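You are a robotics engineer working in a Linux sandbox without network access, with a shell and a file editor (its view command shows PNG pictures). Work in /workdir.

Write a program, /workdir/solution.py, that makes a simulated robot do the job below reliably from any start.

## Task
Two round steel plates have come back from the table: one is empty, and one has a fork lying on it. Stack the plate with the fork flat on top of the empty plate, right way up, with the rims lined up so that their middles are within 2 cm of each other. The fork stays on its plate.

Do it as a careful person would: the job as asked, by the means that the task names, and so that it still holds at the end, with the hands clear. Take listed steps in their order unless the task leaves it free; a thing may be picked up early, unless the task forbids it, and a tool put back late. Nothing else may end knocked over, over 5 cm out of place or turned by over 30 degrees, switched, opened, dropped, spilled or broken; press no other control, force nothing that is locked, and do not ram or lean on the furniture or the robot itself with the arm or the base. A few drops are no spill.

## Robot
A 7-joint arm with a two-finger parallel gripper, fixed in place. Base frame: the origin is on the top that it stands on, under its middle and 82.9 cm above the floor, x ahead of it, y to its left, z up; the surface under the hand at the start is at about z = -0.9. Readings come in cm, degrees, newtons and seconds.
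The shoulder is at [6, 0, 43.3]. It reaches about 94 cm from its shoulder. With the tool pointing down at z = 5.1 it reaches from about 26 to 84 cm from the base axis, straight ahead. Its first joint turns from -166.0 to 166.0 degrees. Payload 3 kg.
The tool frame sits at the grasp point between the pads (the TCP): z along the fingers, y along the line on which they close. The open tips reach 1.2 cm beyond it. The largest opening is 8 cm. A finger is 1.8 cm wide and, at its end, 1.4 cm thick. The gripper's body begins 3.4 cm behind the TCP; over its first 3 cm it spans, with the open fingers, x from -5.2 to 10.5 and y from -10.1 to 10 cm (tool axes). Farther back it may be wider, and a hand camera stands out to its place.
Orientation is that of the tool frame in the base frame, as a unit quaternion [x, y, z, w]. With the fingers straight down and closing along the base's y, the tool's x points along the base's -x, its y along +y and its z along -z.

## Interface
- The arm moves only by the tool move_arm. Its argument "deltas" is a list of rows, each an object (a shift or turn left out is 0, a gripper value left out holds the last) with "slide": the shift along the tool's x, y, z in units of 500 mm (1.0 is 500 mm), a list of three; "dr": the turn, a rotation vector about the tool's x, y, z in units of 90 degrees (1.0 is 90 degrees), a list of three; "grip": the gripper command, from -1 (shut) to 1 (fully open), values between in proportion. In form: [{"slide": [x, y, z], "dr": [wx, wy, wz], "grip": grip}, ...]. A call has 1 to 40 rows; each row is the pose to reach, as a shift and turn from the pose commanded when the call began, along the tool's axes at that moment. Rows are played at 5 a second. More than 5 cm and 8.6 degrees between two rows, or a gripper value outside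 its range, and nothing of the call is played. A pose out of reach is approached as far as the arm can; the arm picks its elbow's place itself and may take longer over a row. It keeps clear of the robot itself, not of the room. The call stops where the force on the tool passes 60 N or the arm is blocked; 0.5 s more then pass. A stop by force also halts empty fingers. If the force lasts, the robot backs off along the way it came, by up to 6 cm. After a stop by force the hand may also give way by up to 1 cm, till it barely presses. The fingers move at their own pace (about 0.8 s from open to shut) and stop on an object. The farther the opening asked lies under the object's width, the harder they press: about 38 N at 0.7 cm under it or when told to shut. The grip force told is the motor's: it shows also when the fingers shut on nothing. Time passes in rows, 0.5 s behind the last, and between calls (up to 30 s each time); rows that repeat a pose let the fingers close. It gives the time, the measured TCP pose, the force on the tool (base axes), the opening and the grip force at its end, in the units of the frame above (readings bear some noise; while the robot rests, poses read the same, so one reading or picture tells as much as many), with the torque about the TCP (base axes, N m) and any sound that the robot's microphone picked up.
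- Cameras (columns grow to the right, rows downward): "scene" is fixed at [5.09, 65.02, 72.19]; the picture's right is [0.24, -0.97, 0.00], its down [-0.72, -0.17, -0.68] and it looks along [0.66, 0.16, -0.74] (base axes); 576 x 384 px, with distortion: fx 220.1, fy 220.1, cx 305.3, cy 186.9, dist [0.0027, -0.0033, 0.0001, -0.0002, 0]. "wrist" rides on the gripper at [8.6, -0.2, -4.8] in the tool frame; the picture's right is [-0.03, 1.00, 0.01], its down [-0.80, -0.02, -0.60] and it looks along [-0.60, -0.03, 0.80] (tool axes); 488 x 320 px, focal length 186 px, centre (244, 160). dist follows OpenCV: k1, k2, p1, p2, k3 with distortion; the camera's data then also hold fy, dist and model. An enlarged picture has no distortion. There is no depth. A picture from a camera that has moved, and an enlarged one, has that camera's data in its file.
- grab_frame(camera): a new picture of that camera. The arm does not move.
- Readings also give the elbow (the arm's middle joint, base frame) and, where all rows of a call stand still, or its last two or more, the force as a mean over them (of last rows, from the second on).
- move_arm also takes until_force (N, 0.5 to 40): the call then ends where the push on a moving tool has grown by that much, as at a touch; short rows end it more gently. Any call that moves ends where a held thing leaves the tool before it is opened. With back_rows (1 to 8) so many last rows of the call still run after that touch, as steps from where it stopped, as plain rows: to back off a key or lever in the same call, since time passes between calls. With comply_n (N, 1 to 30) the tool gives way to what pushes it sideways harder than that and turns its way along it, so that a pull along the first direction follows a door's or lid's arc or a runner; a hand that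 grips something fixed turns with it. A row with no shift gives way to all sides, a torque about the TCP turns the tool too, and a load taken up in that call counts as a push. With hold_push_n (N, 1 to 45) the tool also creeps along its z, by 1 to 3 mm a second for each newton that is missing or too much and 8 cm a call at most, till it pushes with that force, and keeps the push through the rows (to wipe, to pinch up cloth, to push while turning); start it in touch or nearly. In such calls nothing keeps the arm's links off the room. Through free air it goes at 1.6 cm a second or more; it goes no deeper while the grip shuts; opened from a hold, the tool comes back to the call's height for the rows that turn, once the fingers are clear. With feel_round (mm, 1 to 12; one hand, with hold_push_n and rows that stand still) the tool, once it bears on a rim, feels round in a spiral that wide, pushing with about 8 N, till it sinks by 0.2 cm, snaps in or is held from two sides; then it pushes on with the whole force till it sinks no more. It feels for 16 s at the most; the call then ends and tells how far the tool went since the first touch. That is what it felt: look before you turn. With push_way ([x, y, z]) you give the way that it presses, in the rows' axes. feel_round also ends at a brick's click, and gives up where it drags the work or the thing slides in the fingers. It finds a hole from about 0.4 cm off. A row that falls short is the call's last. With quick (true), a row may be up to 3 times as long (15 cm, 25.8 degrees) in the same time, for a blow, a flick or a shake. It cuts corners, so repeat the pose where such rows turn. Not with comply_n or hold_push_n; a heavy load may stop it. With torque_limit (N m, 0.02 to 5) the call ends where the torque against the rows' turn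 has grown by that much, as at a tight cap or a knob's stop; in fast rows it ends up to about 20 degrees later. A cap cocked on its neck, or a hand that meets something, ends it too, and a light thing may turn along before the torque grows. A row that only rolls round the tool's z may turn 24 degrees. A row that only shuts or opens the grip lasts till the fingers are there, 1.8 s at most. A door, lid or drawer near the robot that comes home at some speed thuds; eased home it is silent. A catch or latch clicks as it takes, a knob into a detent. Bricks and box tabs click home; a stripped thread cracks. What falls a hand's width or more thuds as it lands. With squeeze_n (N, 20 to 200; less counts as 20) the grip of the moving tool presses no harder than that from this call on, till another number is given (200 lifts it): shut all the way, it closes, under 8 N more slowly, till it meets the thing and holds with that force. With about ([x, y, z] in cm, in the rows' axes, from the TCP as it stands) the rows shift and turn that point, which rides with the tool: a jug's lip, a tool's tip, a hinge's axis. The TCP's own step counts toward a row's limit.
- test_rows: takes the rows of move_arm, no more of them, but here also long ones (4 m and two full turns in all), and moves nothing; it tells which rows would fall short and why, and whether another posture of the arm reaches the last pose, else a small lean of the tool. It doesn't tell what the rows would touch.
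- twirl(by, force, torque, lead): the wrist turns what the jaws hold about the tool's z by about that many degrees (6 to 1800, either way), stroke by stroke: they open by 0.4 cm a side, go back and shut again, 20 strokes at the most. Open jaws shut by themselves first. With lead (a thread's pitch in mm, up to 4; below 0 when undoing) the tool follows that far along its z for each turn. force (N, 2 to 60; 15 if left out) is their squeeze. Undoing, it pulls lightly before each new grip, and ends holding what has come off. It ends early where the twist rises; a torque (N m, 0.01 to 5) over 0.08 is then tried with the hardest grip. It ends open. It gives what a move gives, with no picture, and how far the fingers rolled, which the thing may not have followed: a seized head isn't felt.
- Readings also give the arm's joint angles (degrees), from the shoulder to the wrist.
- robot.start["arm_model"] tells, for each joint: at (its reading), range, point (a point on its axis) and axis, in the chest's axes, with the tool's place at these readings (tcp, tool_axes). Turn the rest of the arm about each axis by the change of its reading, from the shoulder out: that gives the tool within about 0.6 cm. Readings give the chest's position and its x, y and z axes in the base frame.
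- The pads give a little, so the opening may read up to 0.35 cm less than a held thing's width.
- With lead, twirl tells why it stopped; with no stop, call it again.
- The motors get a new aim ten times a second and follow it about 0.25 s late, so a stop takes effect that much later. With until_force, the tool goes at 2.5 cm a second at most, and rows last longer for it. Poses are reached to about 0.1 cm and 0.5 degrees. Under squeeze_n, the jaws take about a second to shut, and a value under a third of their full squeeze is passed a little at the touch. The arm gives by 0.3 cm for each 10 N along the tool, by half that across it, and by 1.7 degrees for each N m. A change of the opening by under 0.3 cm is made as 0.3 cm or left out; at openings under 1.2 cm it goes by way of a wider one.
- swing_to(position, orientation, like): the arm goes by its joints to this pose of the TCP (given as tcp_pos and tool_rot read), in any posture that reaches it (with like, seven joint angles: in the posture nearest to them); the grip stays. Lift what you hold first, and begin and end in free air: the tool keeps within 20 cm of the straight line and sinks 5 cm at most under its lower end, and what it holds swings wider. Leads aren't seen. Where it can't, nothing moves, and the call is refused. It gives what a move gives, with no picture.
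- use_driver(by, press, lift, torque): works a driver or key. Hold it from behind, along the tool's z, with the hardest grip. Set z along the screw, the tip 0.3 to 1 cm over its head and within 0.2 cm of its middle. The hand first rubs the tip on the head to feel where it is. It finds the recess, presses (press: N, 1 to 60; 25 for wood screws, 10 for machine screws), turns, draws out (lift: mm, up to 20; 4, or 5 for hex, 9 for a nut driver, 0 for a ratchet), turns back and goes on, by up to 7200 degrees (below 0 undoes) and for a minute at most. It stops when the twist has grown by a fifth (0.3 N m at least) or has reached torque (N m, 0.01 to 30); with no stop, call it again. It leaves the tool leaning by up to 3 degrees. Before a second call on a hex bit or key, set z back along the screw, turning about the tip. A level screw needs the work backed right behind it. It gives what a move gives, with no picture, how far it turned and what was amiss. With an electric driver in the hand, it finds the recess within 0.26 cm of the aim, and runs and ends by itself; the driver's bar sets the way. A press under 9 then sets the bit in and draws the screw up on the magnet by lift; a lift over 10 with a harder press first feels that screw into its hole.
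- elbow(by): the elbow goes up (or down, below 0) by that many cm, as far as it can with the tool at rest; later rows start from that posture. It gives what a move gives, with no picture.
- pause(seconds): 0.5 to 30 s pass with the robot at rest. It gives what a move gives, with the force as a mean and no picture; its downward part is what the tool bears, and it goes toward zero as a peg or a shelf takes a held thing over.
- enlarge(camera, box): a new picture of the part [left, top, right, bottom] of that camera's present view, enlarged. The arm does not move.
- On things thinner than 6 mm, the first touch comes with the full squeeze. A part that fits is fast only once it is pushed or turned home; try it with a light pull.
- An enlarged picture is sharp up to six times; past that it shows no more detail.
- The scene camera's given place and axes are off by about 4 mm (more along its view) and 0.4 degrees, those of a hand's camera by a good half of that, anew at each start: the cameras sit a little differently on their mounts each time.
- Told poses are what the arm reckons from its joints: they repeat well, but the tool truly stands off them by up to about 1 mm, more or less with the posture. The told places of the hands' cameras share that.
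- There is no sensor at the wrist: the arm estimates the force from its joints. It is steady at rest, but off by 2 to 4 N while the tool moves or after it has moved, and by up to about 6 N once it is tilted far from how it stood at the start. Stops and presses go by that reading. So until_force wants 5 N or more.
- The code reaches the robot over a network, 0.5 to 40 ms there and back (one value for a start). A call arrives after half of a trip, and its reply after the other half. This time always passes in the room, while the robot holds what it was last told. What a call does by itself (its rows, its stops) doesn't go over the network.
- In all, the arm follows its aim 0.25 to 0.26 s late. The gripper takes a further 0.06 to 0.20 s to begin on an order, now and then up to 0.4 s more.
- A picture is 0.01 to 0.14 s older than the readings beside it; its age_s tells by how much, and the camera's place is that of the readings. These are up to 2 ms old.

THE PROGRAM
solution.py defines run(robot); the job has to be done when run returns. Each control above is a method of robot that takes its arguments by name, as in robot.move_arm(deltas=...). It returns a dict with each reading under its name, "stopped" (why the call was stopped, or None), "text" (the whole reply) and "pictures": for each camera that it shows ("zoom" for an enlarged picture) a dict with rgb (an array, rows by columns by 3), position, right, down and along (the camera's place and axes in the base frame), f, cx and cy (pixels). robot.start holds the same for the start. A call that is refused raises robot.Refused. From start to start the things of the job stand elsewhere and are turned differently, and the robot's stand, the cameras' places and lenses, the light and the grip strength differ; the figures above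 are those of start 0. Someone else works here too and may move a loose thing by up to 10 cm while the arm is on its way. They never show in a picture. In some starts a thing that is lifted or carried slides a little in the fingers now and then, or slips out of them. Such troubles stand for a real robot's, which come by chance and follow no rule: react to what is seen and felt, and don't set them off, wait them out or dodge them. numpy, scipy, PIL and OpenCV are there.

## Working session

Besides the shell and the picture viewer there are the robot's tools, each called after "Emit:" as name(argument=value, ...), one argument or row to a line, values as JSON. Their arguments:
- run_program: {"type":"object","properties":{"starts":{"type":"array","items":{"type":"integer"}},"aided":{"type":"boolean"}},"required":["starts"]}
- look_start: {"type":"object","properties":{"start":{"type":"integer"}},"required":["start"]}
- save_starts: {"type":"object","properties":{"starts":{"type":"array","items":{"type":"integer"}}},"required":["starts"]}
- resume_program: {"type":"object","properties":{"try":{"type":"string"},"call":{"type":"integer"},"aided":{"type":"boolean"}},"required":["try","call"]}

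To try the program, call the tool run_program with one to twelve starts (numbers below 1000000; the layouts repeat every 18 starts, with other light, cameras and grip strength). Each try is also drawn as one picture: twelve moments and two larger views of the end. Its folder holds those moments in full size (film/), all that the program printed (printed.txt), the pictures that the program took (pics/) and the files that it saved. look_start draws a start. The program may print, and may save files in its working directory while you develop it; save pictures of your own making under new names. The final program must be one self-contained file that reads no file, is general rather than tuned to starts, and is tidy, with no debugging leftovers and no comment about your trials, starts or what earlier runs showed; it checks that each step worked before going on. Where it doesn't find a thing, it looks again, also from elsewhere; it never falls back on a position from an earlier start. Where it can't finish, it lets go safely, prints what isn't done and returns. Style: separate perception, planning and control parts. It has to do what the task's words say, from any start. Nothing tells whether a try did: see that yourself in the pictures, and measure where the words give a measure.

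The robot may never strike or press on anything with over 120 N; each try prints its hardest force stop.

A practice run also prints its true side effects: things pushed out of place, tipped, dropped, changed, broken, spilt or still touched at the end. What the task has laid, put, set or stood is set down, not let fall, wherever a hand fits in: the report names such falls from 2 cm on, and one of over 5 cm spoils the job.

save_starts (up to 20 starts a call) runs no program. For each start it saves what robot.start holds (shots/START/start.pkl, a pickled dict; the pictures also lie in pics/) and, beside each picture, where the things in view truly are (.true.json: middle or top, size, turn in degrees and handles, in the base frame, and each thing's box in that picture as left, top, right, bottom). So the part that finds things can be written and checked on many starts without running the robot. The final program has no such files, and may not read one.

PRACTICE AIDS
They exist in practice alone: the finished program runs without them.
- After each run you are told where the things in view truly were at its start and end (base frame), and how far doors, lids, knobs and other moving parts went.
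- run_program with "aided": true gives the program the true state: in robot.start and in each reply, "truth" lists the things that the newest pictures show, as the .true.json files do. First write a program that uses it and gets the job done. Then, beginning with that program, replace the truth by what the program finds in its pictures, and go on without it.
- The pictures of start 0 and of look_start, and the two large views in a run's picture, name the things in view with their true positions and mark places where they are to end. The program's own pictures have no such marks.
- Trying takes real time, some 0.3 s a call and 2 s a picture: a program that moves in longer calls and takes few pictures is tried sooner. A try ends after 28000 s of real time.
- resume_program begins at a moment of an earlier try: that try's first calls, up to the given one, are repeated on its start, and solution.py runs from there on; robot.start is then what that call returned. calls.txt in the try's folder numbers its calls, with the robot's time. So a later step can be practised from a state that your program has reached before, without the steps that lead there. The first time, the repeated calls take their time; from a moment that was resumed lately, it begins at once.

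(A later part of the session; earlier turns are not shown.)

View /workdir/m0.png

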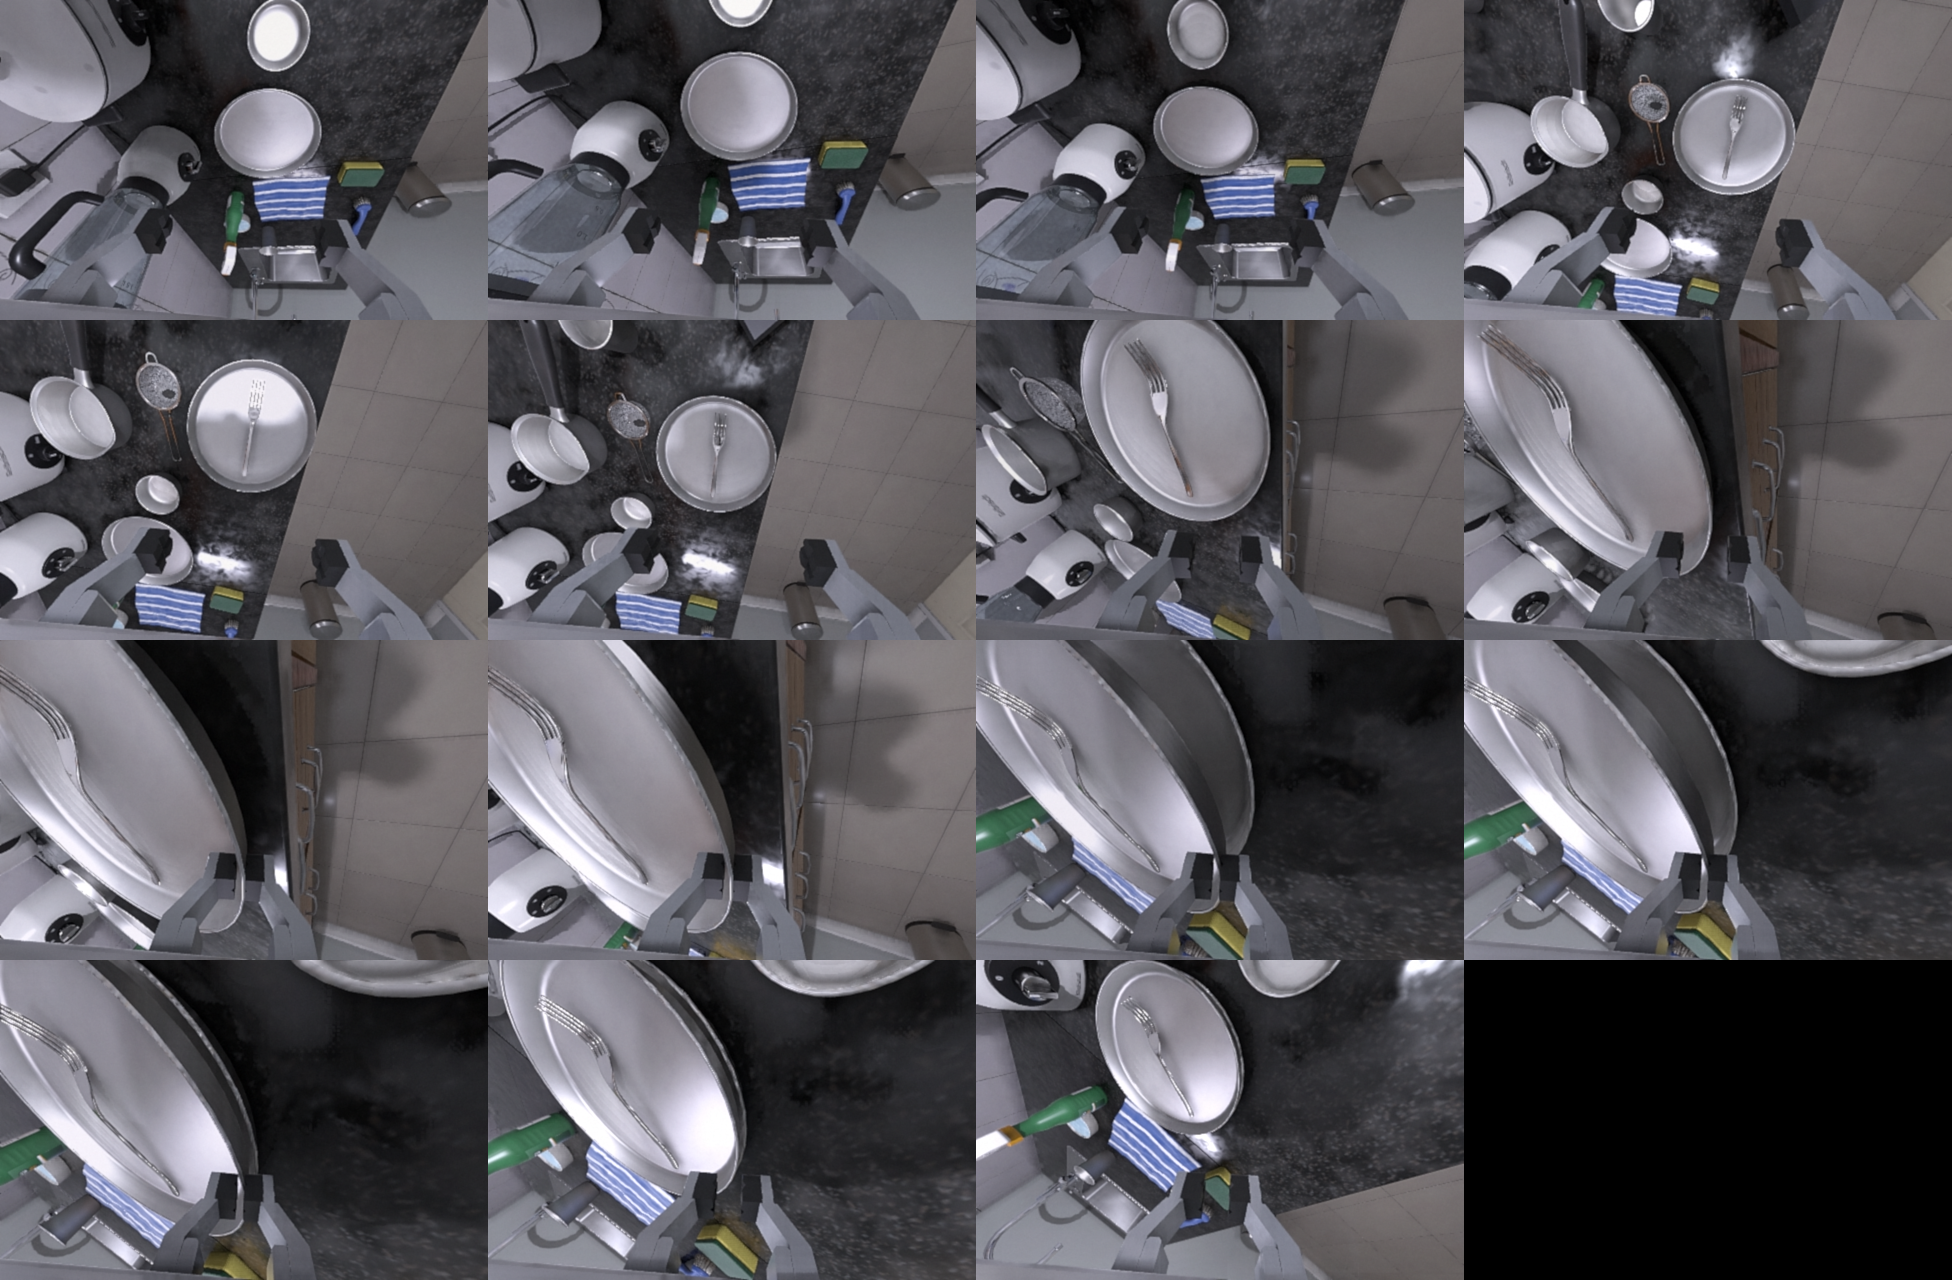

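View /workdir/m1.png

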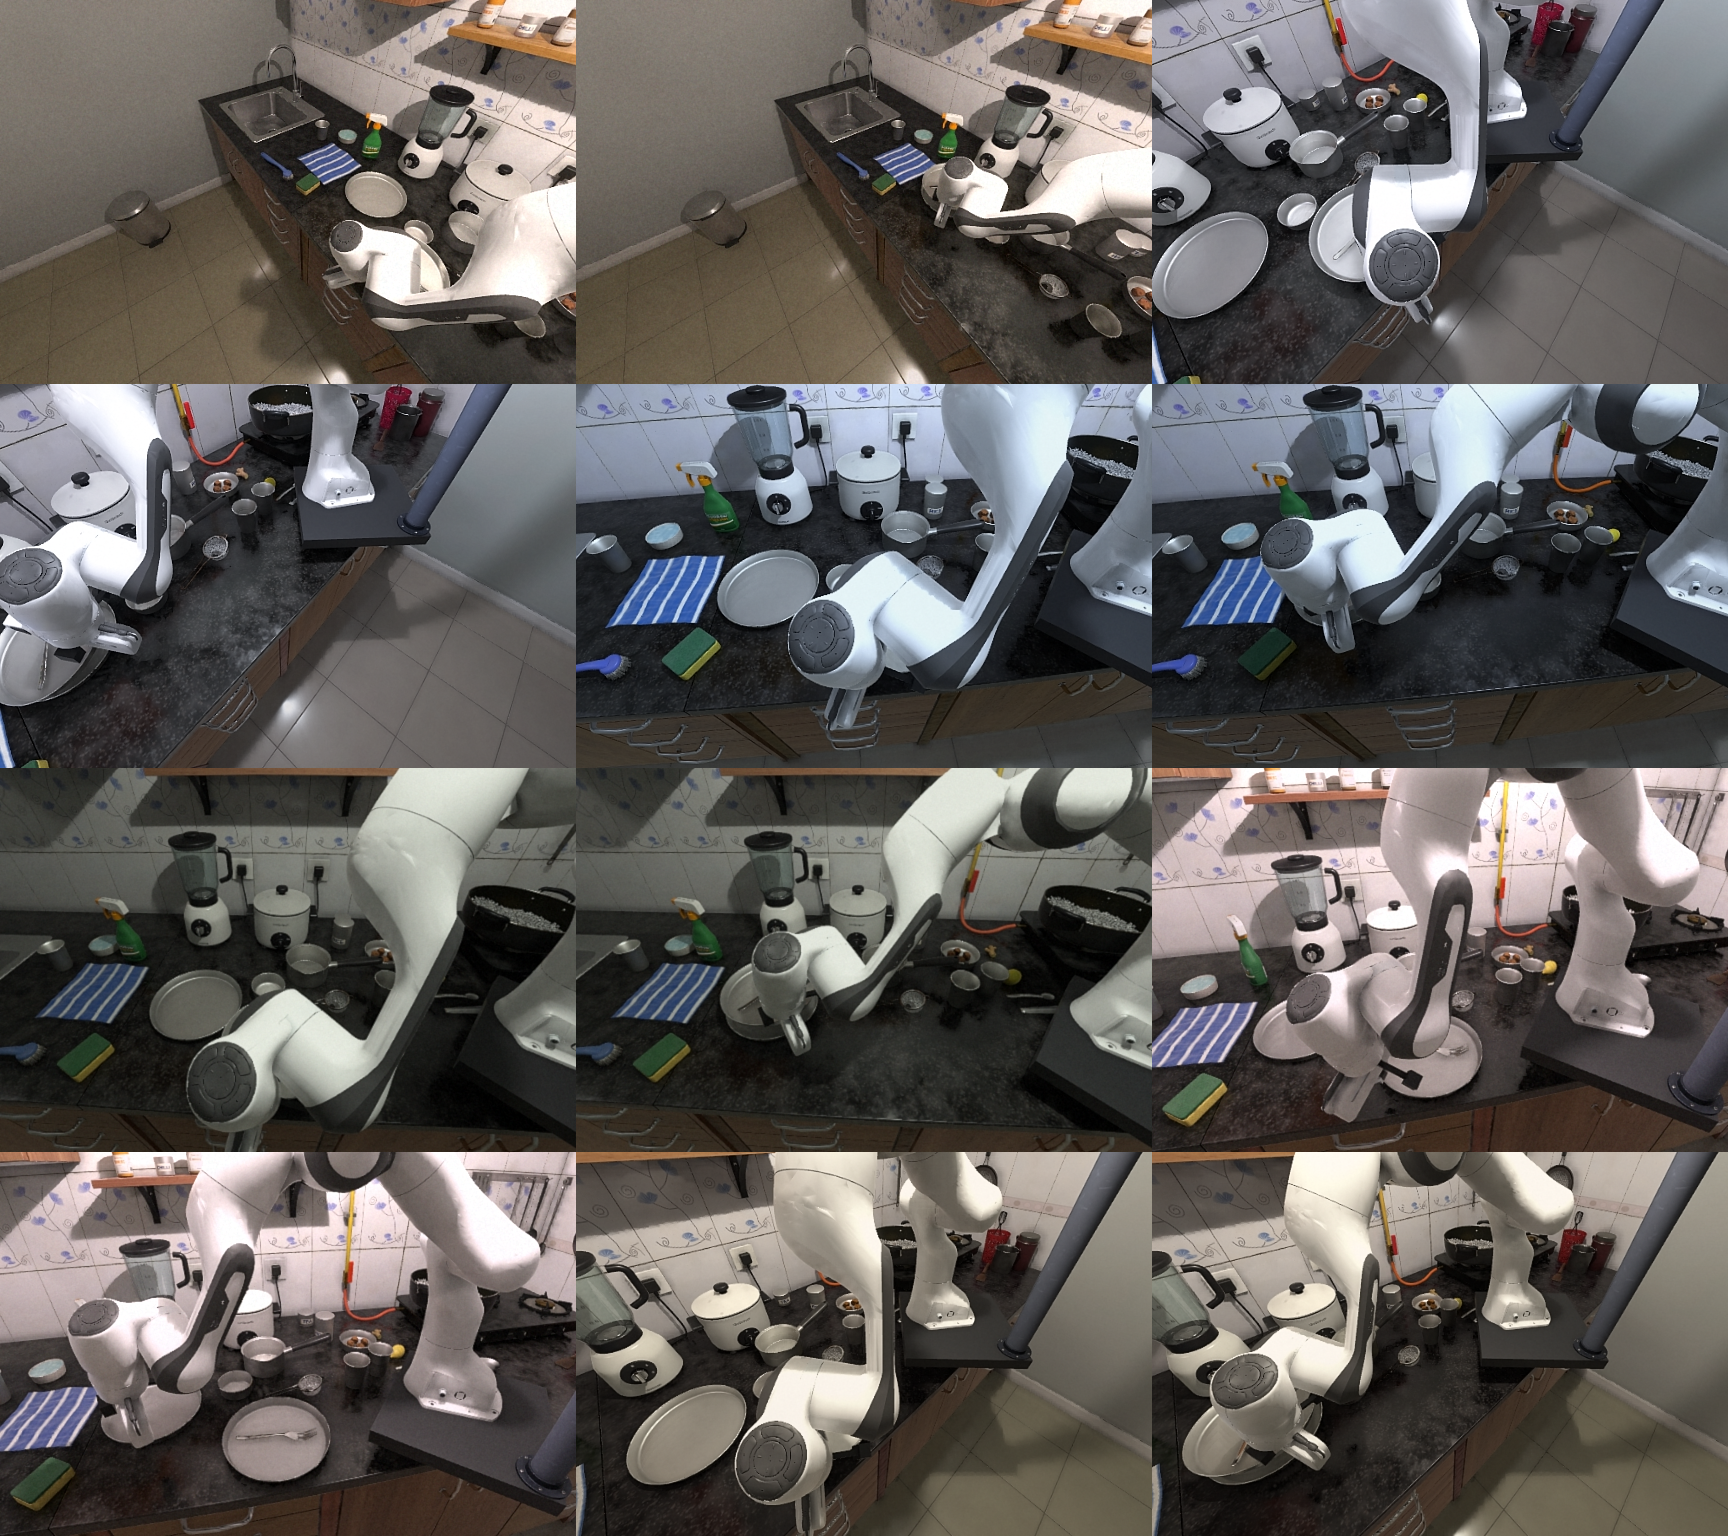

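```bash
cd /workdir; cat > dev/per.py <<'E'
import cv2
import numpy as np
from scipy import ndimage
from scipy.spatial.transform import Rotation

UP = np.array([0.0, 0.0, 1.0])
PLATE_RADIUS = 12.5
BEAD = 0.08


def unit(v):
    v = np.asarray(v, float)
    return v / np.maximum(np.linalg.norm(v, axis=-1, keepdims=True), 1e-9)


class Pose:
    def __init__(self, position, rotation):
        self.position = np.asarray(position, float)
        self.rotation = rotation

    def to_base(self, points):
        return self.rotation.apply(points) + self.position

    def to_tool(self, points):
        return self.rotation.inv().apply(np.asarray(points) - self.position)


class View:
    def __init__(self, picture, pose=None, opening=None):
        self.rgb = np.asarray(picture["rgb"])
        self.position = np.asarray(picture["position"], float)
        self.axes = np.array([picture[k] for k in ("right", "down", "along")], float)
        self.focal = np.array([picture["f"], picture.get("fy", picture["f"])], float)
        self.middle = np.array([picture["cx"], picture["cy"]], float) - 0.5
        if picture.get("dist") is not None:
            lens = np.array([[self.focal[0], 0, self.middle[0]], [0, self.focal[1], self.middle[1]], [0, 0, 1]])
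            self.rgb = cv2.undistort(self.rgb, lens, np.asarray(picture["dist"], float))
        self.grey = self.rgb.astype(np.float32).mean(axis=2)
        smooth = cv2.GaussianBlur(self.grey, (0, 0), 0.8)
        level = cv2.GaussianBlur(self.grey, (0, 0), 6.0) + 25.0
        self.slope = np.dstack([cv2.Scharr(smooth, cv2.CV_32F, 1, 0), cv2.Scharr(smooth, cv2.CV_32F, 0, 1)]) / 32.0
        self.slope /= level[..., None]
        self.usable = np.zeros(self.grey.shape, np.uint8)
        self.usable[2:-2, 2:-2] = 1
        if pose is not None:
            self._mask_hand(pose, opening)

    def _mask_hand(self, pose, opening):
        half = opening / 2
        for side in (-1, 1):
            finger = [(x * w, side * (half + y), z) for x in (-1, 1)
                      for w, y, z in ((1.15, -0.3, 1.45), (1.15, 1.5, 1.45), (1.4, -0.3, -3.4), (1.4, 3.0, -3.4))]
            outline = cv2.convexHull(self.project(pose.to_base(finger))[0].astype(np.int32))
            cv2.fillConvexPoly(self.usable, outline, 0)
        palm = [(x, y, z) for x in (-2, 2.5) for y in (-10, 10) for z in (-3.5, -6)]
        cv2.fillConvexPoly(self.usable, cv2.convexHull(self.project(pose.to_base(palm))[0].astype(np.int32)), 0)

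    def project(self, points):
        local = (np.asarray(points) - self.position) @ self.axes.T
        depth = np.maximum(local[..., 2], 0.05)
        return local[..., :2] / depth[..., None] * self.focal + self.middle, depth

    def rays(self, pixels):
        flat = (pixels - self.middle) / self.focal
        return flat @ self.axes[:2] + self.axes[2]

    def on_plane(self, pixels, z):
        rays = self.rays(pixels)
        reach = (z - self.position[2]) / np.minimum(rays[..., 2], -1e-3)
        return self.position + rays * reach[..., None]

    def sees(self, pixels):
        return sample(self.usable, pixels, cv2.INTER_NEAREST) > 0


def sample(image, pixels, mode=cv2.INTER_LINEAR):
    grid = np.clip(pixels, -9, 9999).astype(np.float32)
    values = cv2.remap(image, grid.reshape(-1, pixels.shape[-2], 2), None, mode)
    return values.reshape(pixels.shape[:-1] + image.shape[2:])


def rim_points(shape, angles):
    """shape: (..., 6): x, y, z, slope along x, slope along y, radius"""
    shape = np.asarray(shape, float)
    normal = unit(np.concatenate([shape[..., 3:5], np.ones_like(shape[..., :1])], axis=-1))
    first = unit(np.cross([0.0, 1.0, 0.0], normal))
    second = np.cross(normal, first)
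    ring = first[..., None, :] * np.cos(angles)[:, None] + second[..., None, :] * np.sin(angles)[:, None]
    return shape[..., None, :3] + shape[..., None, 5:6] * ring


def rim_outline(view, shape, angles):
    """pixels of the rim's outer contour and its outward normals"""
    points = rim_points(shape, angles)
    along = rim_points(shape, angles + 0.01) - points
    outward = unit(np.cross(points - view.position, along))
    points = points + BEAD * outward
    pixels = view.project(points)[0]
    tangent = unit(view.project(points + along)[0] - pixels)
    return pixels, np.stack([-tangent[..., 1], tangent[..., 0]], axis=-1)


def spread_angles(view, shape, count):
    """Angles round the rim, denser where it is near the camera."""
    angles = np.linspace(0, 2 * np.pi, 361)
    rays = unit(rim_points(shape, angles) - view.position)
    steps = np.linalg.norm(np.diff(rays, axis=0), axis=1) ** 0.6
    length = np.r_[0, np.cumsum(steps)]
    return np.interp(np.linspace(0, length[-1], count, endpoint=False), length, angles)

EDGE = 0.02

def trace_edge(view, shape, angles, window):
    pixels, normals = rim_outline(view, shape, angles)
    steps = np.arange(-window - 1, window + 1.01, 0.5)
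    line = pixels[:, None] + normals[:, None] * steps[:, None]
    slope = sample(view.slope, line, cv2.INTER_CUBIC)
    fall = -(slope * normals[:, None]).sum(axis=-1)
    before, here, after = fall[:, :-2], fall[:, 1:-1], fall[:, 2:]
    peak = (here > before) & (here >= after) & (here > EDGE) & view.sees(line)[:, 1:-1]
    peak &= here > 0.85 * np.linalg.norm(slope[:, 1:-1], axis=-1)
    merit = np.where(peak, here * np.exp(-0.7 * (steps[1:-1] / window) ** 2), 0)
    rows, best = np.arange(len(angles)), merit.argmax(axis=1)
    a, b, c = before[rows, best], here[rows, best], after[rows, best]
    shift = steps[best + 1] + 0.25 * (a - c) / np.minimum(a - 2 * b + c, -1e-6)
    found = peak[rows, best]
    shift = np.where(found, shift, 0)
    return pixels + normals * shift[:, None], normals, np.where(found, np.minimum(b / (3 * EDGE), 1), 0), shift, view.sees(pixels)


def fit_rim(views, shape, prior, windows=(6, 3, 2, 1.5), count=150):
    """prior: function of shapes (n, 6) -> residuals (n, m)"""
    shape = np.array(shape, float)
    nudges = np.vstack([np.zeros(6), np.eye(6) * 1e-4])
    angles = [spread_angles(v, shape, count) for v in views]
    for window in windows:
        traces = [trace_edge(v, shape, a, window) for v, a in zip(views, angles)]
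        for scale in (window, window / 2, window / 3):
            rows, weights = [prior(shape + nudges)], []
            weights.append(np.ones(rows[0].shape[1]))
            for view, angle, (edge, normals, strength, _, _) in zip(views, angles, traces):
                miss = ((rim_outline(view, shape + nudges, angle)[0] - edge) * normals).sum(axis=-1)
                rows.append(miss)
                weights.append(np.sqrt(strength) / (1 + (miss[0] / scale) ** 2))
            rows = np.hstack(rows) * np.hstack(weights)
            shape -= np.linalg.lstsq((rows[1:] - rows[0]).T / 1e-4, rows[0], rcond=None)[0]
    hits = seen = 0
    for v, a in zip(views, angles):
        _, _, strength, shift, visible = trace_edge(v, shape, a, 2)
        hits += (strength * np.exp(-0.5 * (shift / 0.8) ** 2) * visible).sum()
        seen += visible.sum()
    return shape, hits / max(seen, 1), seen / (count * len(views))


def near(shape, spread):
    shape = np.array(shape, float)
    return lambda shapes: (shapes - shape) / np.asarray(spread, float)


def find_rims(view, z, radius=PLATE_RADIUS):
    strength = (view.slope * 1000).astype(np.int16)
    edges = cv2.Canny(strength[..., 0].copy(), strength[..., 1].copy(), 30, 70, L2gradient=True) * view.usable
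    rows, columns = np.nonzero(edges)
    pixels = np.c_[columns, rows].astype(float)
    brighter = unit(view.slope[rows, columns])
    points = view.on_plane(pixels, z)
    tangent = unit(view.on_plane(pixels + 0.1 * np.c_[brighter[:, 1], -brighter[:, 0]], z) - points)
    inward = np.cross(tangent, UP)
    bins = np.arange(-120, 120.1, 1.0)
    middles = points + radius * inward
    reach = np.linalg.norm(points - view.position, axis=1)
    votes = np.histogram2d(middles[:, 0], middles[:, 1], [bins, bins], weights=reach)[0]
    votes = ndimage.gaussian_filter(votes, 1.0) - ndimage.gaussian_filter(votes, 3.0)
    peaks = np.argwhere((votes == ndimage.maximum_filter(votes, 5)) & (votes > 0))
    peaks = peaks[np.argsort(-votes[tuple(peaks.T)])[:10]]
    out = []
    for i, j in peaks:
        guess = [bins[i] + 0.5, bins[j] + 0.5, z, 0, 0, radius]
        out.append(fit_rim([view], guess, near(guess, [2, 2, 0.5, 0.01, 0.01, 0.1])))
    return sorted(out, key=lambda o: -o[1] * o[2] ** 0.5)
E
cat > dev/t1.py <<'E'
import sys,pickle,json,time
sys.path.insert(0,'dev')
from per import *
np.set_printoptions(precision=2,suppress=True)
t0=time.time()
for s in list(range(36))+[5000,777777]:
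    d=pickle.load(open(f'shots/{s}/start.pkl','rb'))
    T=[t for t in json.load(open(f'shots/{s}/pics/000_scene.true.json'))['things'] if t['name']=='steel plate']
    line=f'{s} '
    for cam in('scene','wrist'):
        v=View(d['pictures'][cam],*( (Pose(d['tcp_pos'],Rotation.from_quat(d['tool_rot'])),8) if cam=='wrist' else ()))
        o=find_rims(v,2.0); used=set()
        for t in T:
            m=[k for k,x in enumerate(o) if np.linalg.norm(x[0][:2]-t['centre'][:2])<5]; used|=set(m)
            line+='| %.1f %.2f %.2f '%(np.linalg.norm(o[m[0]][0][:2]-t['centre'][:2]),o[m[0]][1],o[m[0]][2]) if m else '|  --           '
        f=[x for k,x in enumerate(o) if k not in used][0]
        line+='F %.2f %.2f |'%f[1:]
    print(line)
print(time.time()-t0)
E
python3 dev/t1.py
```

```text
0 | 0.9 0.98 1.00 | 1.1 0.99 1.00 F 0.45 1.00 || 0.2 0.98 0.72 | 1.4 0.97 0.59 F 0.30 0.46 |
1 | 0.5 0.98 1.00 | 0.7 0.99 0.79 F 0.42 1.00 || 0.2 0.98 0.51 | 0.4 0.95 0.66 F 0.31 0.77 |
2 | 0.8 0.98 1.00 | 0.9 0.99 1.00 F 0.37 0.65 || 0.2 0.98 0.51 | 0.5 0.94 0.83 F 0.48 0.52 |
3 | 0.2 0.99 1.00 | 0.2 0.99 1.00 F 0.79 1.00 || 0.1 0.99 0.52 | 0.6 0.97 1.00 F 0.37 1.00 |
4 | 1.0 0.98 1.00 | 1.3 0.73 1.00 F 0.38 1.00 || 0.3 0.98 0.76 | 0.8 0.96 0.99 F 0.61 0.48 |
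5 | 0.3 0.99 1.00 | 0.7 0.99 1.00 F 0.57 1.00 || 0.2 0.99 0.36 | 0.8 0.98 0.81 F 0.22 0.81 |
6 | 0.3 0.99 1.00 | 0.8 0.99 1.00 F 0.62 1.00 || 0.2 0.99 1.00 | 0.5 0.90 1.00 F 0.96 0.21 |
7 | 0.4 0.99 1.00 | 0.6 0.99 1.00 F 0.61 1.00 || 0.2 0.99 0.40 | 0.5 0.99 0.95 F 0.34 0.78 |
8 | 1.0 0.91 1.00 | 1.2 0.98 1.00 F 0.80 1.00 || 0.4 0.99 0.95 | 0.9 0.95 0.93 F 0.78 0.22 |
9 | 1.2 0.68 1.00 | 0.8 0.99 1.00 F 0.73 1.00 || 0.4 0.98 0.71 | 0.6 0.97 1.00 F 0.60 0.15 |
10 | 0.2 0.99 1.00 | 0.5 0.99 0.51 F 0.75 0.69 || 0.9 0.99 1.00 | 0.8 0.90 0.85 F 0.79 0.13 |
11 | 0.5 0.99 1.00 | 0.4 0.99 1.00 F 0.35 1.00 || 0.3 0.98 0.67 | 0.3 0.98 0.80 F 0.27 0.75 |
12 | 0.4 0.99 1.00 | 0.8 0.96 1.00 F 0.43 0.57 || 0.2 0.99 0.42 | 0.5 0.92 0.81 F 0.31 0.87 |
13 | 0.2 0.99 1.00 | 0.3 0.99 0.65 F 0.80 1.00 || 0.3 0.98 0.13 | 0.3 0.98 0.59 F 0.47 0.37 |
14 | 0.6 0.99 1.00 | 0.8 0.91 1.00 F 0.79 1.00 || 0.3 0.99 0.81 | 0.3 0.91 0.81 F 0.33 0.83 |
15 | 0.2 0.70 1.00 | 0.4 0.99 1.00 F 0.72 0.75 || 0.2 0.98 1.00 | 0.6 0.97 1.00 F 0.27 0.89 |
16 | 0.4 0.99 1.00 | 0.2 0.99 1.00 F 0.25 1.00 || 0.2 0.97 0.73 | 0.8 0.88 0.76 F 0.27 0.76 |
17 | 0.5 0.98 1.00 | 0.6 0.78 1.00 F 0.37 0.57 || 0.2 0.98 0.70 | 0.9 0.97 0.87 F 0.50 0.33 |
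18 | 0.4 0.99 1.00 | 0.7 0.99 1.00 F 0.84 1.00 || 0.9 0.98 0.07 | 1.0 0.94 0.62 F 0.27 0.86 |
19 | 0.6 0.99 1.00 | 0.7 0.98 1.00 F 0.54 1.00 ||  --           | 0.1 0.94 0.86 F 0.37 0.33 |
20 | 0.0 0.99 1.00 | 0.2 0.99 1.00 F 0.74 0.45 || 0.3 0.99 0.84 | 0.7 0.88 1.00 F 0.38 0.43 |
21 | 0.2 0.99 1.00 | 0.1 0.99 0.73 F 0.61 0.34 || 0.5 0.98 0.87 | 0.9 0.98 1.00 F 0.29 0.62 |
22 | 0.8 0.99 1.00 | 0.9 0.99 1.00 F 0.41 1.00 || 0.6 0.88 0.55 | 0.5 0.99 0.85 F 0.39 0.61 |
23 | 0.7 0.99 1.00 | 1.0 0.99 1.00 F 0.79 1.00 || 4.3 0.37 0.19 | 0.3 0.99 0.62 F 0.31 0.79 |
24 | 0.3 0.99 1.00 | 0.5 0.99 1.00 F 0.82 0.71 || 0.2 0.98 1.00 | 0.6 0.93 1.00 F 0.35 1.00 |
25 | 0.3 0.99 1.00 | 0.8 0.99 0.48 F 0.88 0.44 || 0.6 0.99 0.97 | 1.3 0.99 1.00 F 0.36 0.68 |
26 | 1.1 0.66 1.00 | 1.8 0.99 1.00 F 0.52 1.00 || 0.1 0.99 1.00 | 0.7 0.98 1.00 F 0.38 0.47 |
27 | 0.5 0.95 1.00 | 0.5 0.98 1.00 F 0.38 1.00 || 0.2 0.99 0.37 | 0.4 0.95 0.95 F 0.37 0.73 |
28 | 0.7 0.99 1.00 | 0.3 0.94 1.00 F 0.83 1.00 || 0.6 0.97 0.11 | 0.3 0.94 0.67 F 0.35 0.80 |
29 | 0.8 0.99 1.00 | 0.6 0.99 1.00 F 0.80 1.00 || 0.3 0.99 0.33 | 0.4 0.98 0.95 F 0.22 1.00 |
30 | 0.2 0.98 1.00 | 0.5 0.98 1.00 F 0.26 1.00 || 0.2 0.98 0.68 | 0.7 0.89 0.87 F 0.46 0.57 |
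31 | 0.7 0.99 1.00 | 1.0 0.99 1.00 F 0.46 1.00 || 0.3 0.99 1.00 | 1.0 0.99 1.00 F 0.61 0.19 |
32 | 0.7 0.98 1.00 | 0.7 0.91 1.00 F 0.26 0.93 || 0.1 0.98 1.00 | 1.0 0.89 0.57 F 0.34 0.77 |
33 | 0.5 0.99 1.00 | 0.6 0.99 1.00 F 0.71 1.00 || 0.3 0.99 1.00 | 0.6 0.97 1.00 F 0.47 0.27 |
34 | 0.5 0.99 0.79 | 0.7 0.99 1.00 F 0.42 1.00 || 0.3 0.99 0.67 | 0.8 0.93 0.76 F 0.37 0.53 |
35 | 1.4 0.98 1.00 | 1.8 0.99 1.00 F 0.50 1.00 || 0.2 0.99 1.00 | 0.8 0.98 1.00 F 0.50 0.35 |
5000 | 0.6 0.97 1.00 | 0.4 0.89 1.00 F 0.25 1.00 || 0.2 0.98 1.00 | 0.7 0.91 0.85 F 0.38 0.74 |
777777 | 0.7 0.99 1.00 | 1.0 0.98 1.00 F 0.75 1.00 || 0.3 0.98 1.00 | 0.6 0.95 1.00 F 0.47 0.26 |
5.715322494506836
```

```bash
cd /workdir; cat >> dev/per.py <<'E'


def shape_of(centre, normal, radius):
    normal = np.asarray(normal)
    return np.concatenate([centre, normal[..., :2] / normal[..., 2:], np.full(normal.shape[:-1] + (1,), radius)], axis=-1)

def normal_of(shape):
    shape = np.asarray(shape)
    return unit(np.concatenate([shape[..., 3:5], np.ones_like(shape[..., :1])], axis=-1))

def rough_scores(view, shapes, angles):
    """How well each of many shapes lies along edges, forgiving by a few pixels."""
    size = np.linalg.norm(view.slope, axis=2, keepdims=True)
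    field = view.slope / np.maximum(size, 3 * EDGE) * view.usable[..., None]
    ways = np.arange(12) * np.pi / 6
    layers = []
    for way in ways:
        fall = -(field @ np.array([np.cos(way), np.sin(way)], np.float32))
        fall = np.maximum(fall - 0.8 * np.linalg.norm(field, axis=2), 0)
        layers.append(cv2.GaussianBlur(cv2.dilate(fall, np.ones((3, 3))), (0, 0), 2.0))
    pixels, normals = rim_outline(view, shapes, angles)
    way = np.round(np.arctan2(normals[..., 1], normals[..., 0]) * 6 / np.pi).astype(int) % 12
    columns, rows = np.moveaxis(np.clip(np.round(pixels), 0, np.array(view.grey.shape[::-1]) - 1).astype(int), -1, 0)
    return np.array(layers)[way, rows, columns].mean(axis=-1)

def fit_held(view, pose, radius, lean=20.0):
    rng = np.random.default_rng(0)
    n = 6000
    droop, roll, twist = rng.normal(0, 3, n), rng.normal(0, 6, n), rng.uniform(-15, 15, n)
    pinch = np.c_[np.zeros(n), rng.normal(0, 0.25, n), rng.uniform(-0.9, 1.1, n)]
    turn = Rotation.from_euler('XYZ', np.c_[droop - lean, roll, twist], degrees=True)
    shapes = shape_of(pose.to_base(pinch + turn.apply([0, -radius, 0])), pose.rotation.apply(turn.apply([0, 0, -1])), radius)
    angles = spread_angles(view, shapes.mean(axis=0), 100)
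    score = rough_scores(view, shapes, angles)
    def prior(s):
        normal = normal_of(s)
        offset = pose.position - s[:, :3]
        height = (offset * normal).sum(axis=1)
        out = np.linalg.norm(offset - height[:, None] * normal, axis=1) - s[:, 5]
        return np.c_[(s[:, 5] - radius) / 0.002, (out - 0.36 * height) / 0.2, height / 0.5]
    fits = [fit_rim([view], shapes[k], prior, (8, 4, 2, 1.5), 200) for k in np.argsort(-score)[:16]]
    return sorted(fits, key=lambda f: -f[1])
E
cat > dev/t2.py <<'E'
import sys,pickle,json,time,glob
sys.path.insert(0,'dev')
from per import *
np.set_printoptions(precision=2,suppress=True)
def load(f):
    r=pickle.load(open(f,'rb')); st=r['state']; pose=Pose(st['tcp_pos'],Rotation.from_quat(st['tool_rot']))
    v=View(r['pictures']['wrist'],pose,st['opening']); v.pose=pose; v.r=r; return v
def top(t): return np.array(t['centre'])+[0,0,1.25]
def tilt(s): return np.degrees(np.arctan(np.hypot(s[3],s[4])))
def draw(v,*ss):
    im=v.rgb.copy(); im[v.usable==0]//=2
    for s in ss:
        for p in rim_outline(v,s,spread_angles(v,s,90))[0]:
            if abs(p).max()<999: cv2.circle(im,tuple(np.round(p).astype(int).tolist()),1,(255,0,0),-1)
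    return im
if __name__=='__main__':
  ims=[]
  for d in sorted(glob.glob('runs/005*')):
    print(d)
    for n,k in(('B','b'),('A','a')):
        vs=[load(f) for f in sorted(glob.glob(d+f'/p*_{n}.pkl'))]
        c=top(vs[0].r[k]); g=np.r_[c+0.3,0,0,12.5]
        s,q,se=fit_rim(vs,g,near(g,[2,2,2,.1,.1,1]))
        s2,q,se=fit_rim(vs,g,near(g,[2,2,2,.0001,.0001,1]))
        print(' ',n,s[:3]-c,'tilt %.1f r %.2f'%(tilt(s),s[5]),s2[:3]-c,'r %.2f q %.2f'%(s2[5],q))
        if n=='B': B=s2
    R=s2[5]
    vs=[load(f) for f in sorted(glob.glob(d+f'/p*_pre*.pkl'))]
    s2,q,se=fit_rim(vs,s2,near(s2,[2,2,2,.01,.01,1]),(10,6,3,2,1.5)); print('  pre',s2[:3]-c,'r %.2f q %.2f'%(s2[5],q),tilt(s2).round(1))
    for f in sorted(glob.glob(d+'/p*_h*.pkl')+glob.glob(d+'/p*_down.pkl'))[1:]:
        v=load(f)
        if v.r['state']['opening']<0.1: continue
        t0=time.time();o=fit_held(v,v.pose,R); s,q,se=o[0]
        l='   held %s tilt %.1f/%d q %.2f n %d t %.1f'%(s[:3]-1.25*normal_of(s)-v.r['a']['centre'],tilt(s),v.r['a']['tilt'],q,sum(np.linalg.norm(x[0]-s)<0.15 for x in o),time.time()-t0)
        if 'held' not in f:
            b,q,se=fit_rim([v],B,near(B,[.3,.3,.1,.0001,.0001,.001]),(12,6,3,2,1.5)); l+=' lower %s %.2f'%(b[:3]-top(v.r['b']),q)
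            if 'hover' in f: im=draw(v,s,b)
        print(l)
    ims.append(im)
  cv2.imwrite('m0.png',np.vstack([np.hstack(ims[:2]),np.hstack([ims[3],ims[5]])])[...,::-1])
E
python3 dev/t2.py
```

```text
runs/005_start0
  B [ 0.24 -0.   -0.35] tilt 0.3 r 12.87 [ 0.25 -0.   -0.34] r 12.89 q 0.91
  A [ 0.11 -0.14  0.06] tilt 0.6 r 12.72 [ 0.15 -0.09  0.01] r 12.76 q 0.95
  pre [ 0.09 -0.24  0.03] r 12.70 q 0.96 0.2
   held [ 0.92 -0.57 -1.05] tilt 4.1/0 q 0.79 n 1 t 0.4
   held [ 0.39  0.09 -0.17] tilt 0.3/1 q 0.88 n 16 t 0.3 lower [ 0.51 -0.01 -0.36] 0.51
   held [ 0.42  0.02 -0.13] tilt 0.6/1 q 0.97 n 16 t 0.3 lower [ 0.51  0.08 -0.34] 0.40
   held [ 0.4   0.06 -0.09] tilt 0.4/0 q 0.83 n 13 t 0.3 lower [ 0.55  0.07 -0.3 ] 0.42
runs/005_start1
  B [ 0.08  0.17 -0.45] tilt 0.3 r 12.81 [ 0.08  0.17 -0.44] r 12.81 q 0.92
  A [-0.16  0.02 -0.08] tilt 0.2 r 12.66 [-0.15  0.03 -0.09] r 12.67 q 0.92
  pre [-0.11  0.13 -0.17] r 12.57 q 0.98 0.2
   held [ 0.57 -0.24 -1.16] tilt 2.9/1 q 0.79 n 2 t 0.3
   held [ 0.06 -0.02 -0.35] tilt 7.3/7 q 0.83 n 2 t 0.3 lower [ 0.13  0.07 -0.46] 0.45
   held [-0.06 -0.03 -0.22] tilt 6.9/7 q 0.79 n 3 t 0.3 lower [ 0.12  0.08 -0.46] 0.41
   held [ 0.35 -0.03 -0.4 ] tilt 4.8/5 q 0.73 n 3 t 0.3 lower [ 0.13  0.1  -0.35] 0.46
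runs/005_start2
  B [-0.1   0.13 -0.22] tilt 0.1 r 12.63 [-0.1   0.14 -0.22] r 12.63 q 0.97
  A [-0.04 -0.04 -0.08] tilt 0.6 r 12.57 [-0.04  0.02 -0.16] r 12.61 q 0.90
  pre [ 0.04  0.01 -0.34] r 12.61 q 0.96 0.3
   held [-0.05 -0.08 -0.31] tilt 0.4/0 q 0.87 n 8 t 0.3
   held [ 0.05 -0.02 -0.34] tilt 0.8/1 q 0.96 n 16 t 0.3 lower [ 0.06 -0.01 -0.52] 0.49
   held [ 0.03 -0.04 -0.31] tilt 0.6/0 q 0.97 n 16 t 0.3 lower [ 0.06 -0.02 -0.18] 0.36
   held [ 0.06 -0.02 -0.37] tilt 0.3/0 q 0.77 n 3 t 0.3 lower [ 0.01 -0.05 -0.25] 0.39
runs/005_start3
  B [-0.25  0.1  -0.1 ] tilt 0.2 r 12.80 [-0.23  0.1  -0.12] r 12.81 q 0.91
  A [-0.2   0.05 -0.04] tilt 0.6 r 12.80 [-0.16  0.09 -0.08] r 12.84 q 0.91
  pre [-0.29  0.08  0.12] r 12.62 q 0.92 0.2
   held [-0.18 -0.11  0.04] tilt 1.0/1 q 0.77 n 5 t 0.4
   held [-0.01 -0.03 -0.  ] tilt 1.3/1 q 0.98 n 14 t 0.3 lower [-0.06  0.04 -0.12] 0.47
   held [ 0.04  0.02 -0.07] tilt 0.9/1 q 0.97 n 14 t 0.3 lower [-0.05  0.06 -0.14] 0.43
   held [ 0.03  0.   -0.04] tilt 0.8/1 q 0.86 n 9 t 0.3 lower [ 0.09  0.26 -0.56] 0.33
runs/005_start4
  B [-0.09  0.18 -0.23] tilt 0.2 r 12.81 [-0.08  0.19 -0.24] r 12.82 q 0.97
  A [-0.13 -0.02  0.1 ] tilt 1.1 r 12.70 [-0.15  0.07  0.06] r 12.72 q 0.96
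  pre [ 0.06  0.11 -0.11] r 12.66 q 0.92 0.2
runs/005_start5
  B [-0.12 -0.06 -0.41] tilt 0.3 r 12.79 [-0.1  -0.04 -0.42] r 12.81 q 0.96
  A [-0.16 -0.14 -0.38] tilt 0.5 r 12.78 [-0.14 -0.12 -0.38] r 12.79 q 0.89
  pre [-0.13 -0.13 -0.21] r 12.63 q 0.96 0.1
   held [ 0.32 -0.36 -0.44] tilt 0.4/0 q 0.73 n 1 t 0.3
   held [ 0.29 -0.07 -0.27] tilt 3.1/3 q 0.88 n 12 t 0.3 lower [ 0.32 -0.12 -0.47] 0.44
   held [ 0.33 -0.11 -0.25] tilt 3.2/3 q 0.88 n 12 t 0.4 lower [ 0.32 -0.11 -0.41] 0.42
   held [ 0.16  0.06 -0.1 ] tilt 1.0/1 q 0.62 n 6 t 0.3 lower [ 0.36 -0.02 -0.41] 0.52
```

View /workdir/m0.png

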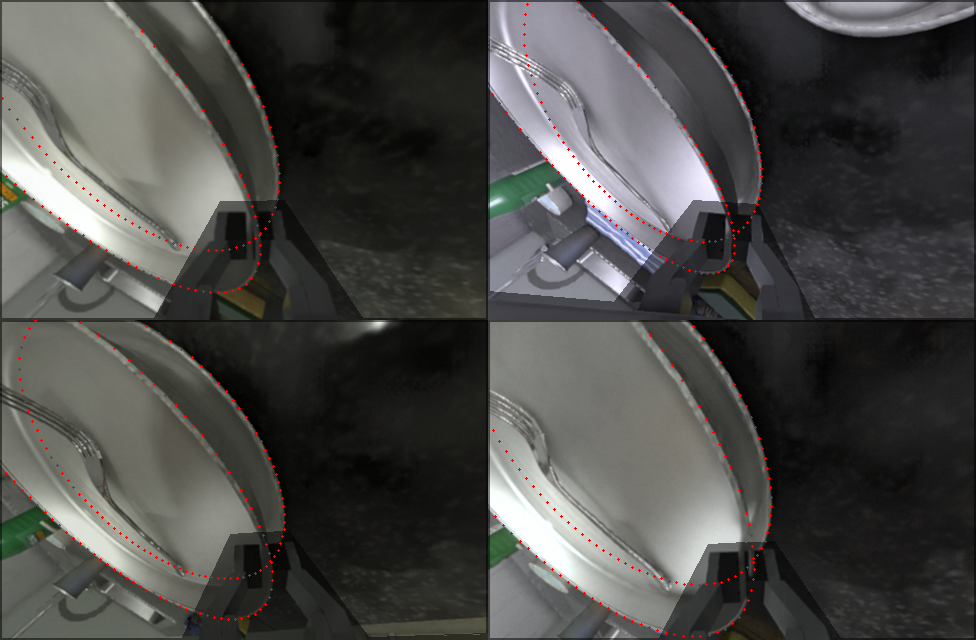

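```bash
cd /workdir; cat > dev/t3.py <<'E'
from t2 import *
import per
def reslope(v,gam,sig):
    lin=255*(v.grey/255)**gam
    sm=cv2.GaussianBlur(lin,(0,0),sig); lev=cv2.GaussianBlur(lin,(0,0),6.0)*gam+25/gam**2
    v.slope=np.dstack([cv2.Scharr(sm,cv2.CV_32F,1,0),cv2.Scharr(sm,cv2.CV_32F,0,1)])/32/lev[...,None]
for gam in(1,1.6,2.2):
  out=[]
  for d in sorted(glob.glob('runs/005*')):
    row=[]
    for n,k in(('B','b'),('A','a'),('pre*','a')):
        vs=[load(f) for f in sorted(glob.glob(d+f'/p*_{n}.pkl'))]
        for v in vs: reslope(v,gam,0.7)
        c=top(vs[0].r[k]); g=np.r_[c,0,0,12.5]
        s,q,se=fit_rim(vs,g,near(g,[2,2,2,.01,.01,1]),(8,6,3,2,1.5))
        row+=[s[2]-c[2],s[5],q]
    out.append(row)
  print(gam,np.mean(out,0),np.std(out,0))
for f in sorted(glob.glob('runs/005_start2/p*.pkl')):
    r=pickle.load(open(f,'rb')); print(f[-12:],[t['centre'] for t in r['truth'] if 'small' in t['name']],end='; ')
E
cd dev; sed -i "s#sys.path.insert(0,'dev')#sys.path.insert(0,'/workdir/dev')#" t2.py; cd ..; python3 dev/t3.py
cat >> dev/per.py <<'E'


def sweep_heights(view, others):
    """Height of what each pixel shows, by matching patches in other views; NaN where unsure."""
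    def window(image):
        return cv2.blur(image, (7, 7))
    size = view.grey.shape[::-1]
    corners = np.float32([[0.3, 0.1], [0.7, 0.1], [0.7, 0.5], [0.3, 0.5]]) * np.float32(size)
    nearness = np.linspace(1 / 400, 1 / 15, 110)
    own = cv2.GaussianBlur(np.sqrt(view.grey), (0, 0), 0.7)
    mean = window(own)
    spread = window(own * own) - mean * mean
    match = np.zeros((len(nearness),) + own.shape, np.float32)
    for other in others:
        image = cv2.GaussianBlur(np.sqrt(other.grey), (0, 0), 0.7)
        for k, z in enumerate(view.position[2] - 1 / nearness):
            warp = cv2.getPerspectiveTransform(np.float32(other.project(view.on_plane(corners, z))[0]), corners)
            moved = cv2.warpPerspective(image, warp, size)
            seen = cv2.warpPerspective(other.usable, warp, size, flags=cv2.INTER_NEAREST)
            moved_mean = window(moved)
            shared = window(own * moved) - mean * moved_mean
            alike = 2 * shared / (spread + window(moved * moved) - moved_mean ** 2 + 0.02)
            match[k] += np.where(seen, alike, 0.5) / len(others)
    best = match.argmax(axis=0)
    top = match.max(axis=0)
    rival = np.where(abs(np.arange(len(nearness))[:, None, None] - best) > 4, match, -1).max(axis=0)
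    sure = (top > 0.6) & (top - rival > 0.1) & (view.usable > 0)
    return np.where(sure, view.position[2] - 1 / nearness[best], np.nan).astype(np.float32)


def surface_points(views):
    heights = [sweep_heights(v, [o for o in views if o is not v]) for v in views]
    clouds = []
    for view, height in zip(views, heights):
        rows, columns = np.nonzero(height > -5)
        points = view.on_plane(np.c_[columns, rows], height[rows, columns])
        agree = sum(abs(sample(h, v.project(points)[0][:, None], cv2.INTER_NEAREST)[:, 0] - points[:, 2]) < 0.8 for v, h in zip(views, heights))
        clouds.append(points[agree >= 2])
    return np.vstack(clouds)
E
cat > dev/t4.py <<'E'
from t2 import *
ims=[]
for d in sorted(glob.glob('runs/005*')):
    P=[];t0=time.time()
    for n in 'AB':
        vs=[load(f) for f in sorted(glob.glob(d+f'/p*_{n}.pkl'))]
        P.append(surface_points(vs))
    P=np.vstack(P); z0=vs[0].r['a']['foot_top_z'][0]; print(time.time()-t0,len(P))
    im=np.zeros((400,440,3),'u1'); P=P[np.argsort(P[:,2])]
    u=((P[:,0]-5)*4).astype(int); v=((90-P[:,1])*4).astype(int); ok=(u>=0)&(u<440)&(v>=0)&(v<400)
    h=P[:,2]-z0; col=cv2.applyColorMap(np.clip(h*22+20,0,255).astype('u1')[:,None],cv2.COLORMAP_JET)[:,0]; col[h<1]=60
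    im[v[ok],u[ok]]=col[ok]
    ims.append(im)
cv2.imwrite('m0.png',np.vstack([np.hstack(ims[:3]),np.hstack(ims[3:])]))
E
python3 dev/t4.py
```

```text
1 [-0.3  12.78  0.95 -0.09 12.71  0.93 -0.11 12.63  0.95] [0.11 0.08 0.03 0.14 0.07 0.03 0.15 0.04 0.02]
1.6 [-0.27 12.75  0.95 -0.09 12.7   0.93 -0.12 12.62  0.96] [0.12 0.07 0.03 0.15 0.07 0.03 0.15 0.04 0.02]
2.2 [-0.25 12.73  0.94 -0.08 12.68  0.93 -0.12 12.6   0.95] [0.12 0.05 0.03 0.16 0.07 0.03 0.15 0.03 0.02]
t2/p00_B.pkl [[56.3, 32.1, 1.3]]; t2/p01_B.pkl [[56.3, 32.1, 1.3]]; t2/p02_B.pkl [[56.3, 32.1, 1.3]]; t2/p03_S.pkl [[56.3, 32.1, 1.3]]; t2/p04_A.pkl [[56.3, 32.1, 1.3]]; t2/p05_A.pkl [[56.3, 32.1, 1.3]]; t2/p06_A.pkl [[56.3, 32.1, 1.3]]; t2/p07_S.pkl [[56.3, 32.1, 1.3]]; /p08_pre.pkl [[56.3, 32.1, 1.3]]; p09_pre2.pkl [[56.3, 32.1, 1.3]]; p10_held.pkl [[56.3, 32.1, 1.3]]; p11_held.pkl [[56.5, 32.0, 1.3]]; t2/p12_S.pkl [[56.5, 32.0, 1.3]]; 13_hover.pkl [[56.5, 32.0, 1.3]]; t2/p14_S.pkl [[56.5, 32.0, 1.3]]; 15_hover.pkl [[56.5, 32.0, 1.3]]; p16_down.pkl [[56.5, 32.0, 1.3]]; 17_after.pkl [[56.5, 32.0, 1.3]]; 18_after.pkl [[56.5, 32.0, 1.3]]; t2/p19_S.pkl [[56.5, 32.0, 1.3]]; Traceback (most recent call last):
  File "/workdir/dev/t4.py", line 7, in <module>
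    P.append(surface_points(vs))
             ~~~~~~~~~~~~~~^^^^
  File "/workdir/dev/per.py", line 259, in surface_points
    agree = sum(abs(sample(h, v.project(points)[0][:, None], cv2.INTER_NEAREST)[:, 0] - points[:, 2]) < 0.8 for v, h in zip(views, heights))
  File "/workdir/dev/per.py", line 259, in <genexpr>
    agree = sum(abs(sample(h, v.project(points)[0][:, None], cv2.INTER_NEAREST)[:, 0] - points[:, 2]) < 0.8 for v, h in zip(views, heights))
                    ~~~~~~^^^^^^^^^^^^^^^^^^^^^^^^^^^^^^^^^^^^^^^^^^^^^^^^^^^^^
  File "/workdir/dev/per.py", line 78, in sample
    values = cv2.remap(image, grid.reshape(-1, pixels.shape[-2], 2), None, mode)
cv2.error: OpenCV(4.12.0) /io/opencv/modules/imgproc/src/imgwarp.cpp:1713: error: (-215:Assertion failed) dst.cols < SHRT_MAX && dst.rows < SHRT_MAX && src.cols < SHRT_MAX && src.rows < SHRT_MAX in function 'remap'
```

View /workdir/m0.png

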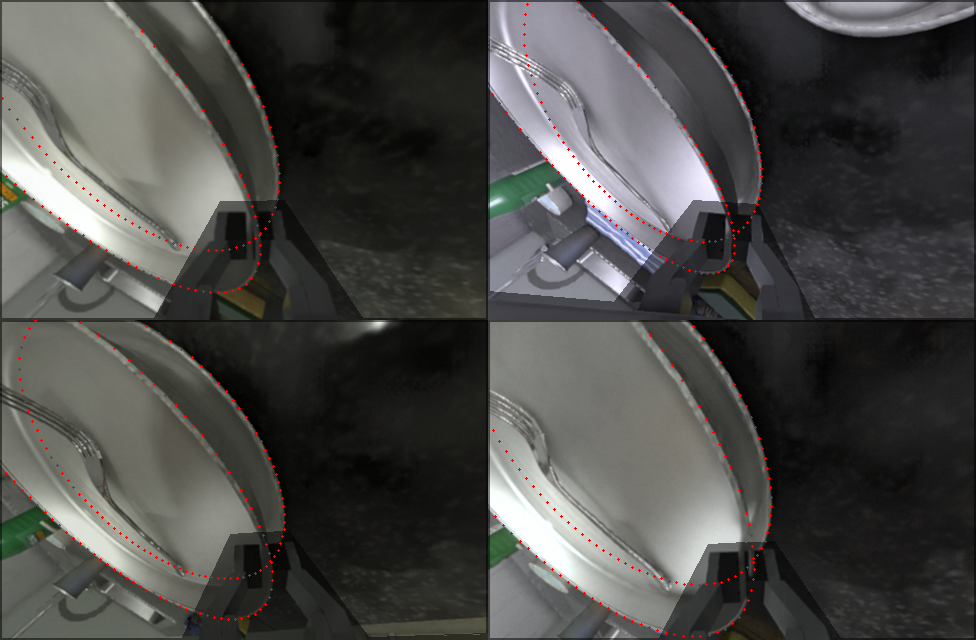

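```bash
cd /workdir; python3 - <<'E'
s=open('dev/per.py').read()
s=s.replace("abs(sample(h, v.project(points)[0][:, None], cv2.INTER_NEAREST)[:, 0] - points[:, 2])","abs(ndimage.map_coordinates(h, v.project(points)[0].T[::-1], order=0, cval=np.nan) - points[:, 2])")
open('dev/per.py','w').write(s)
E
python3 dev/t4.py && cp m0.png stereo0.png
```

```text
2.7414231300354004 161840
2.7086760997772217 190076
2.63226580619812 160638
2.70833158493042 160971
2.593130111694336 133572
2.717663049697876 197607
```

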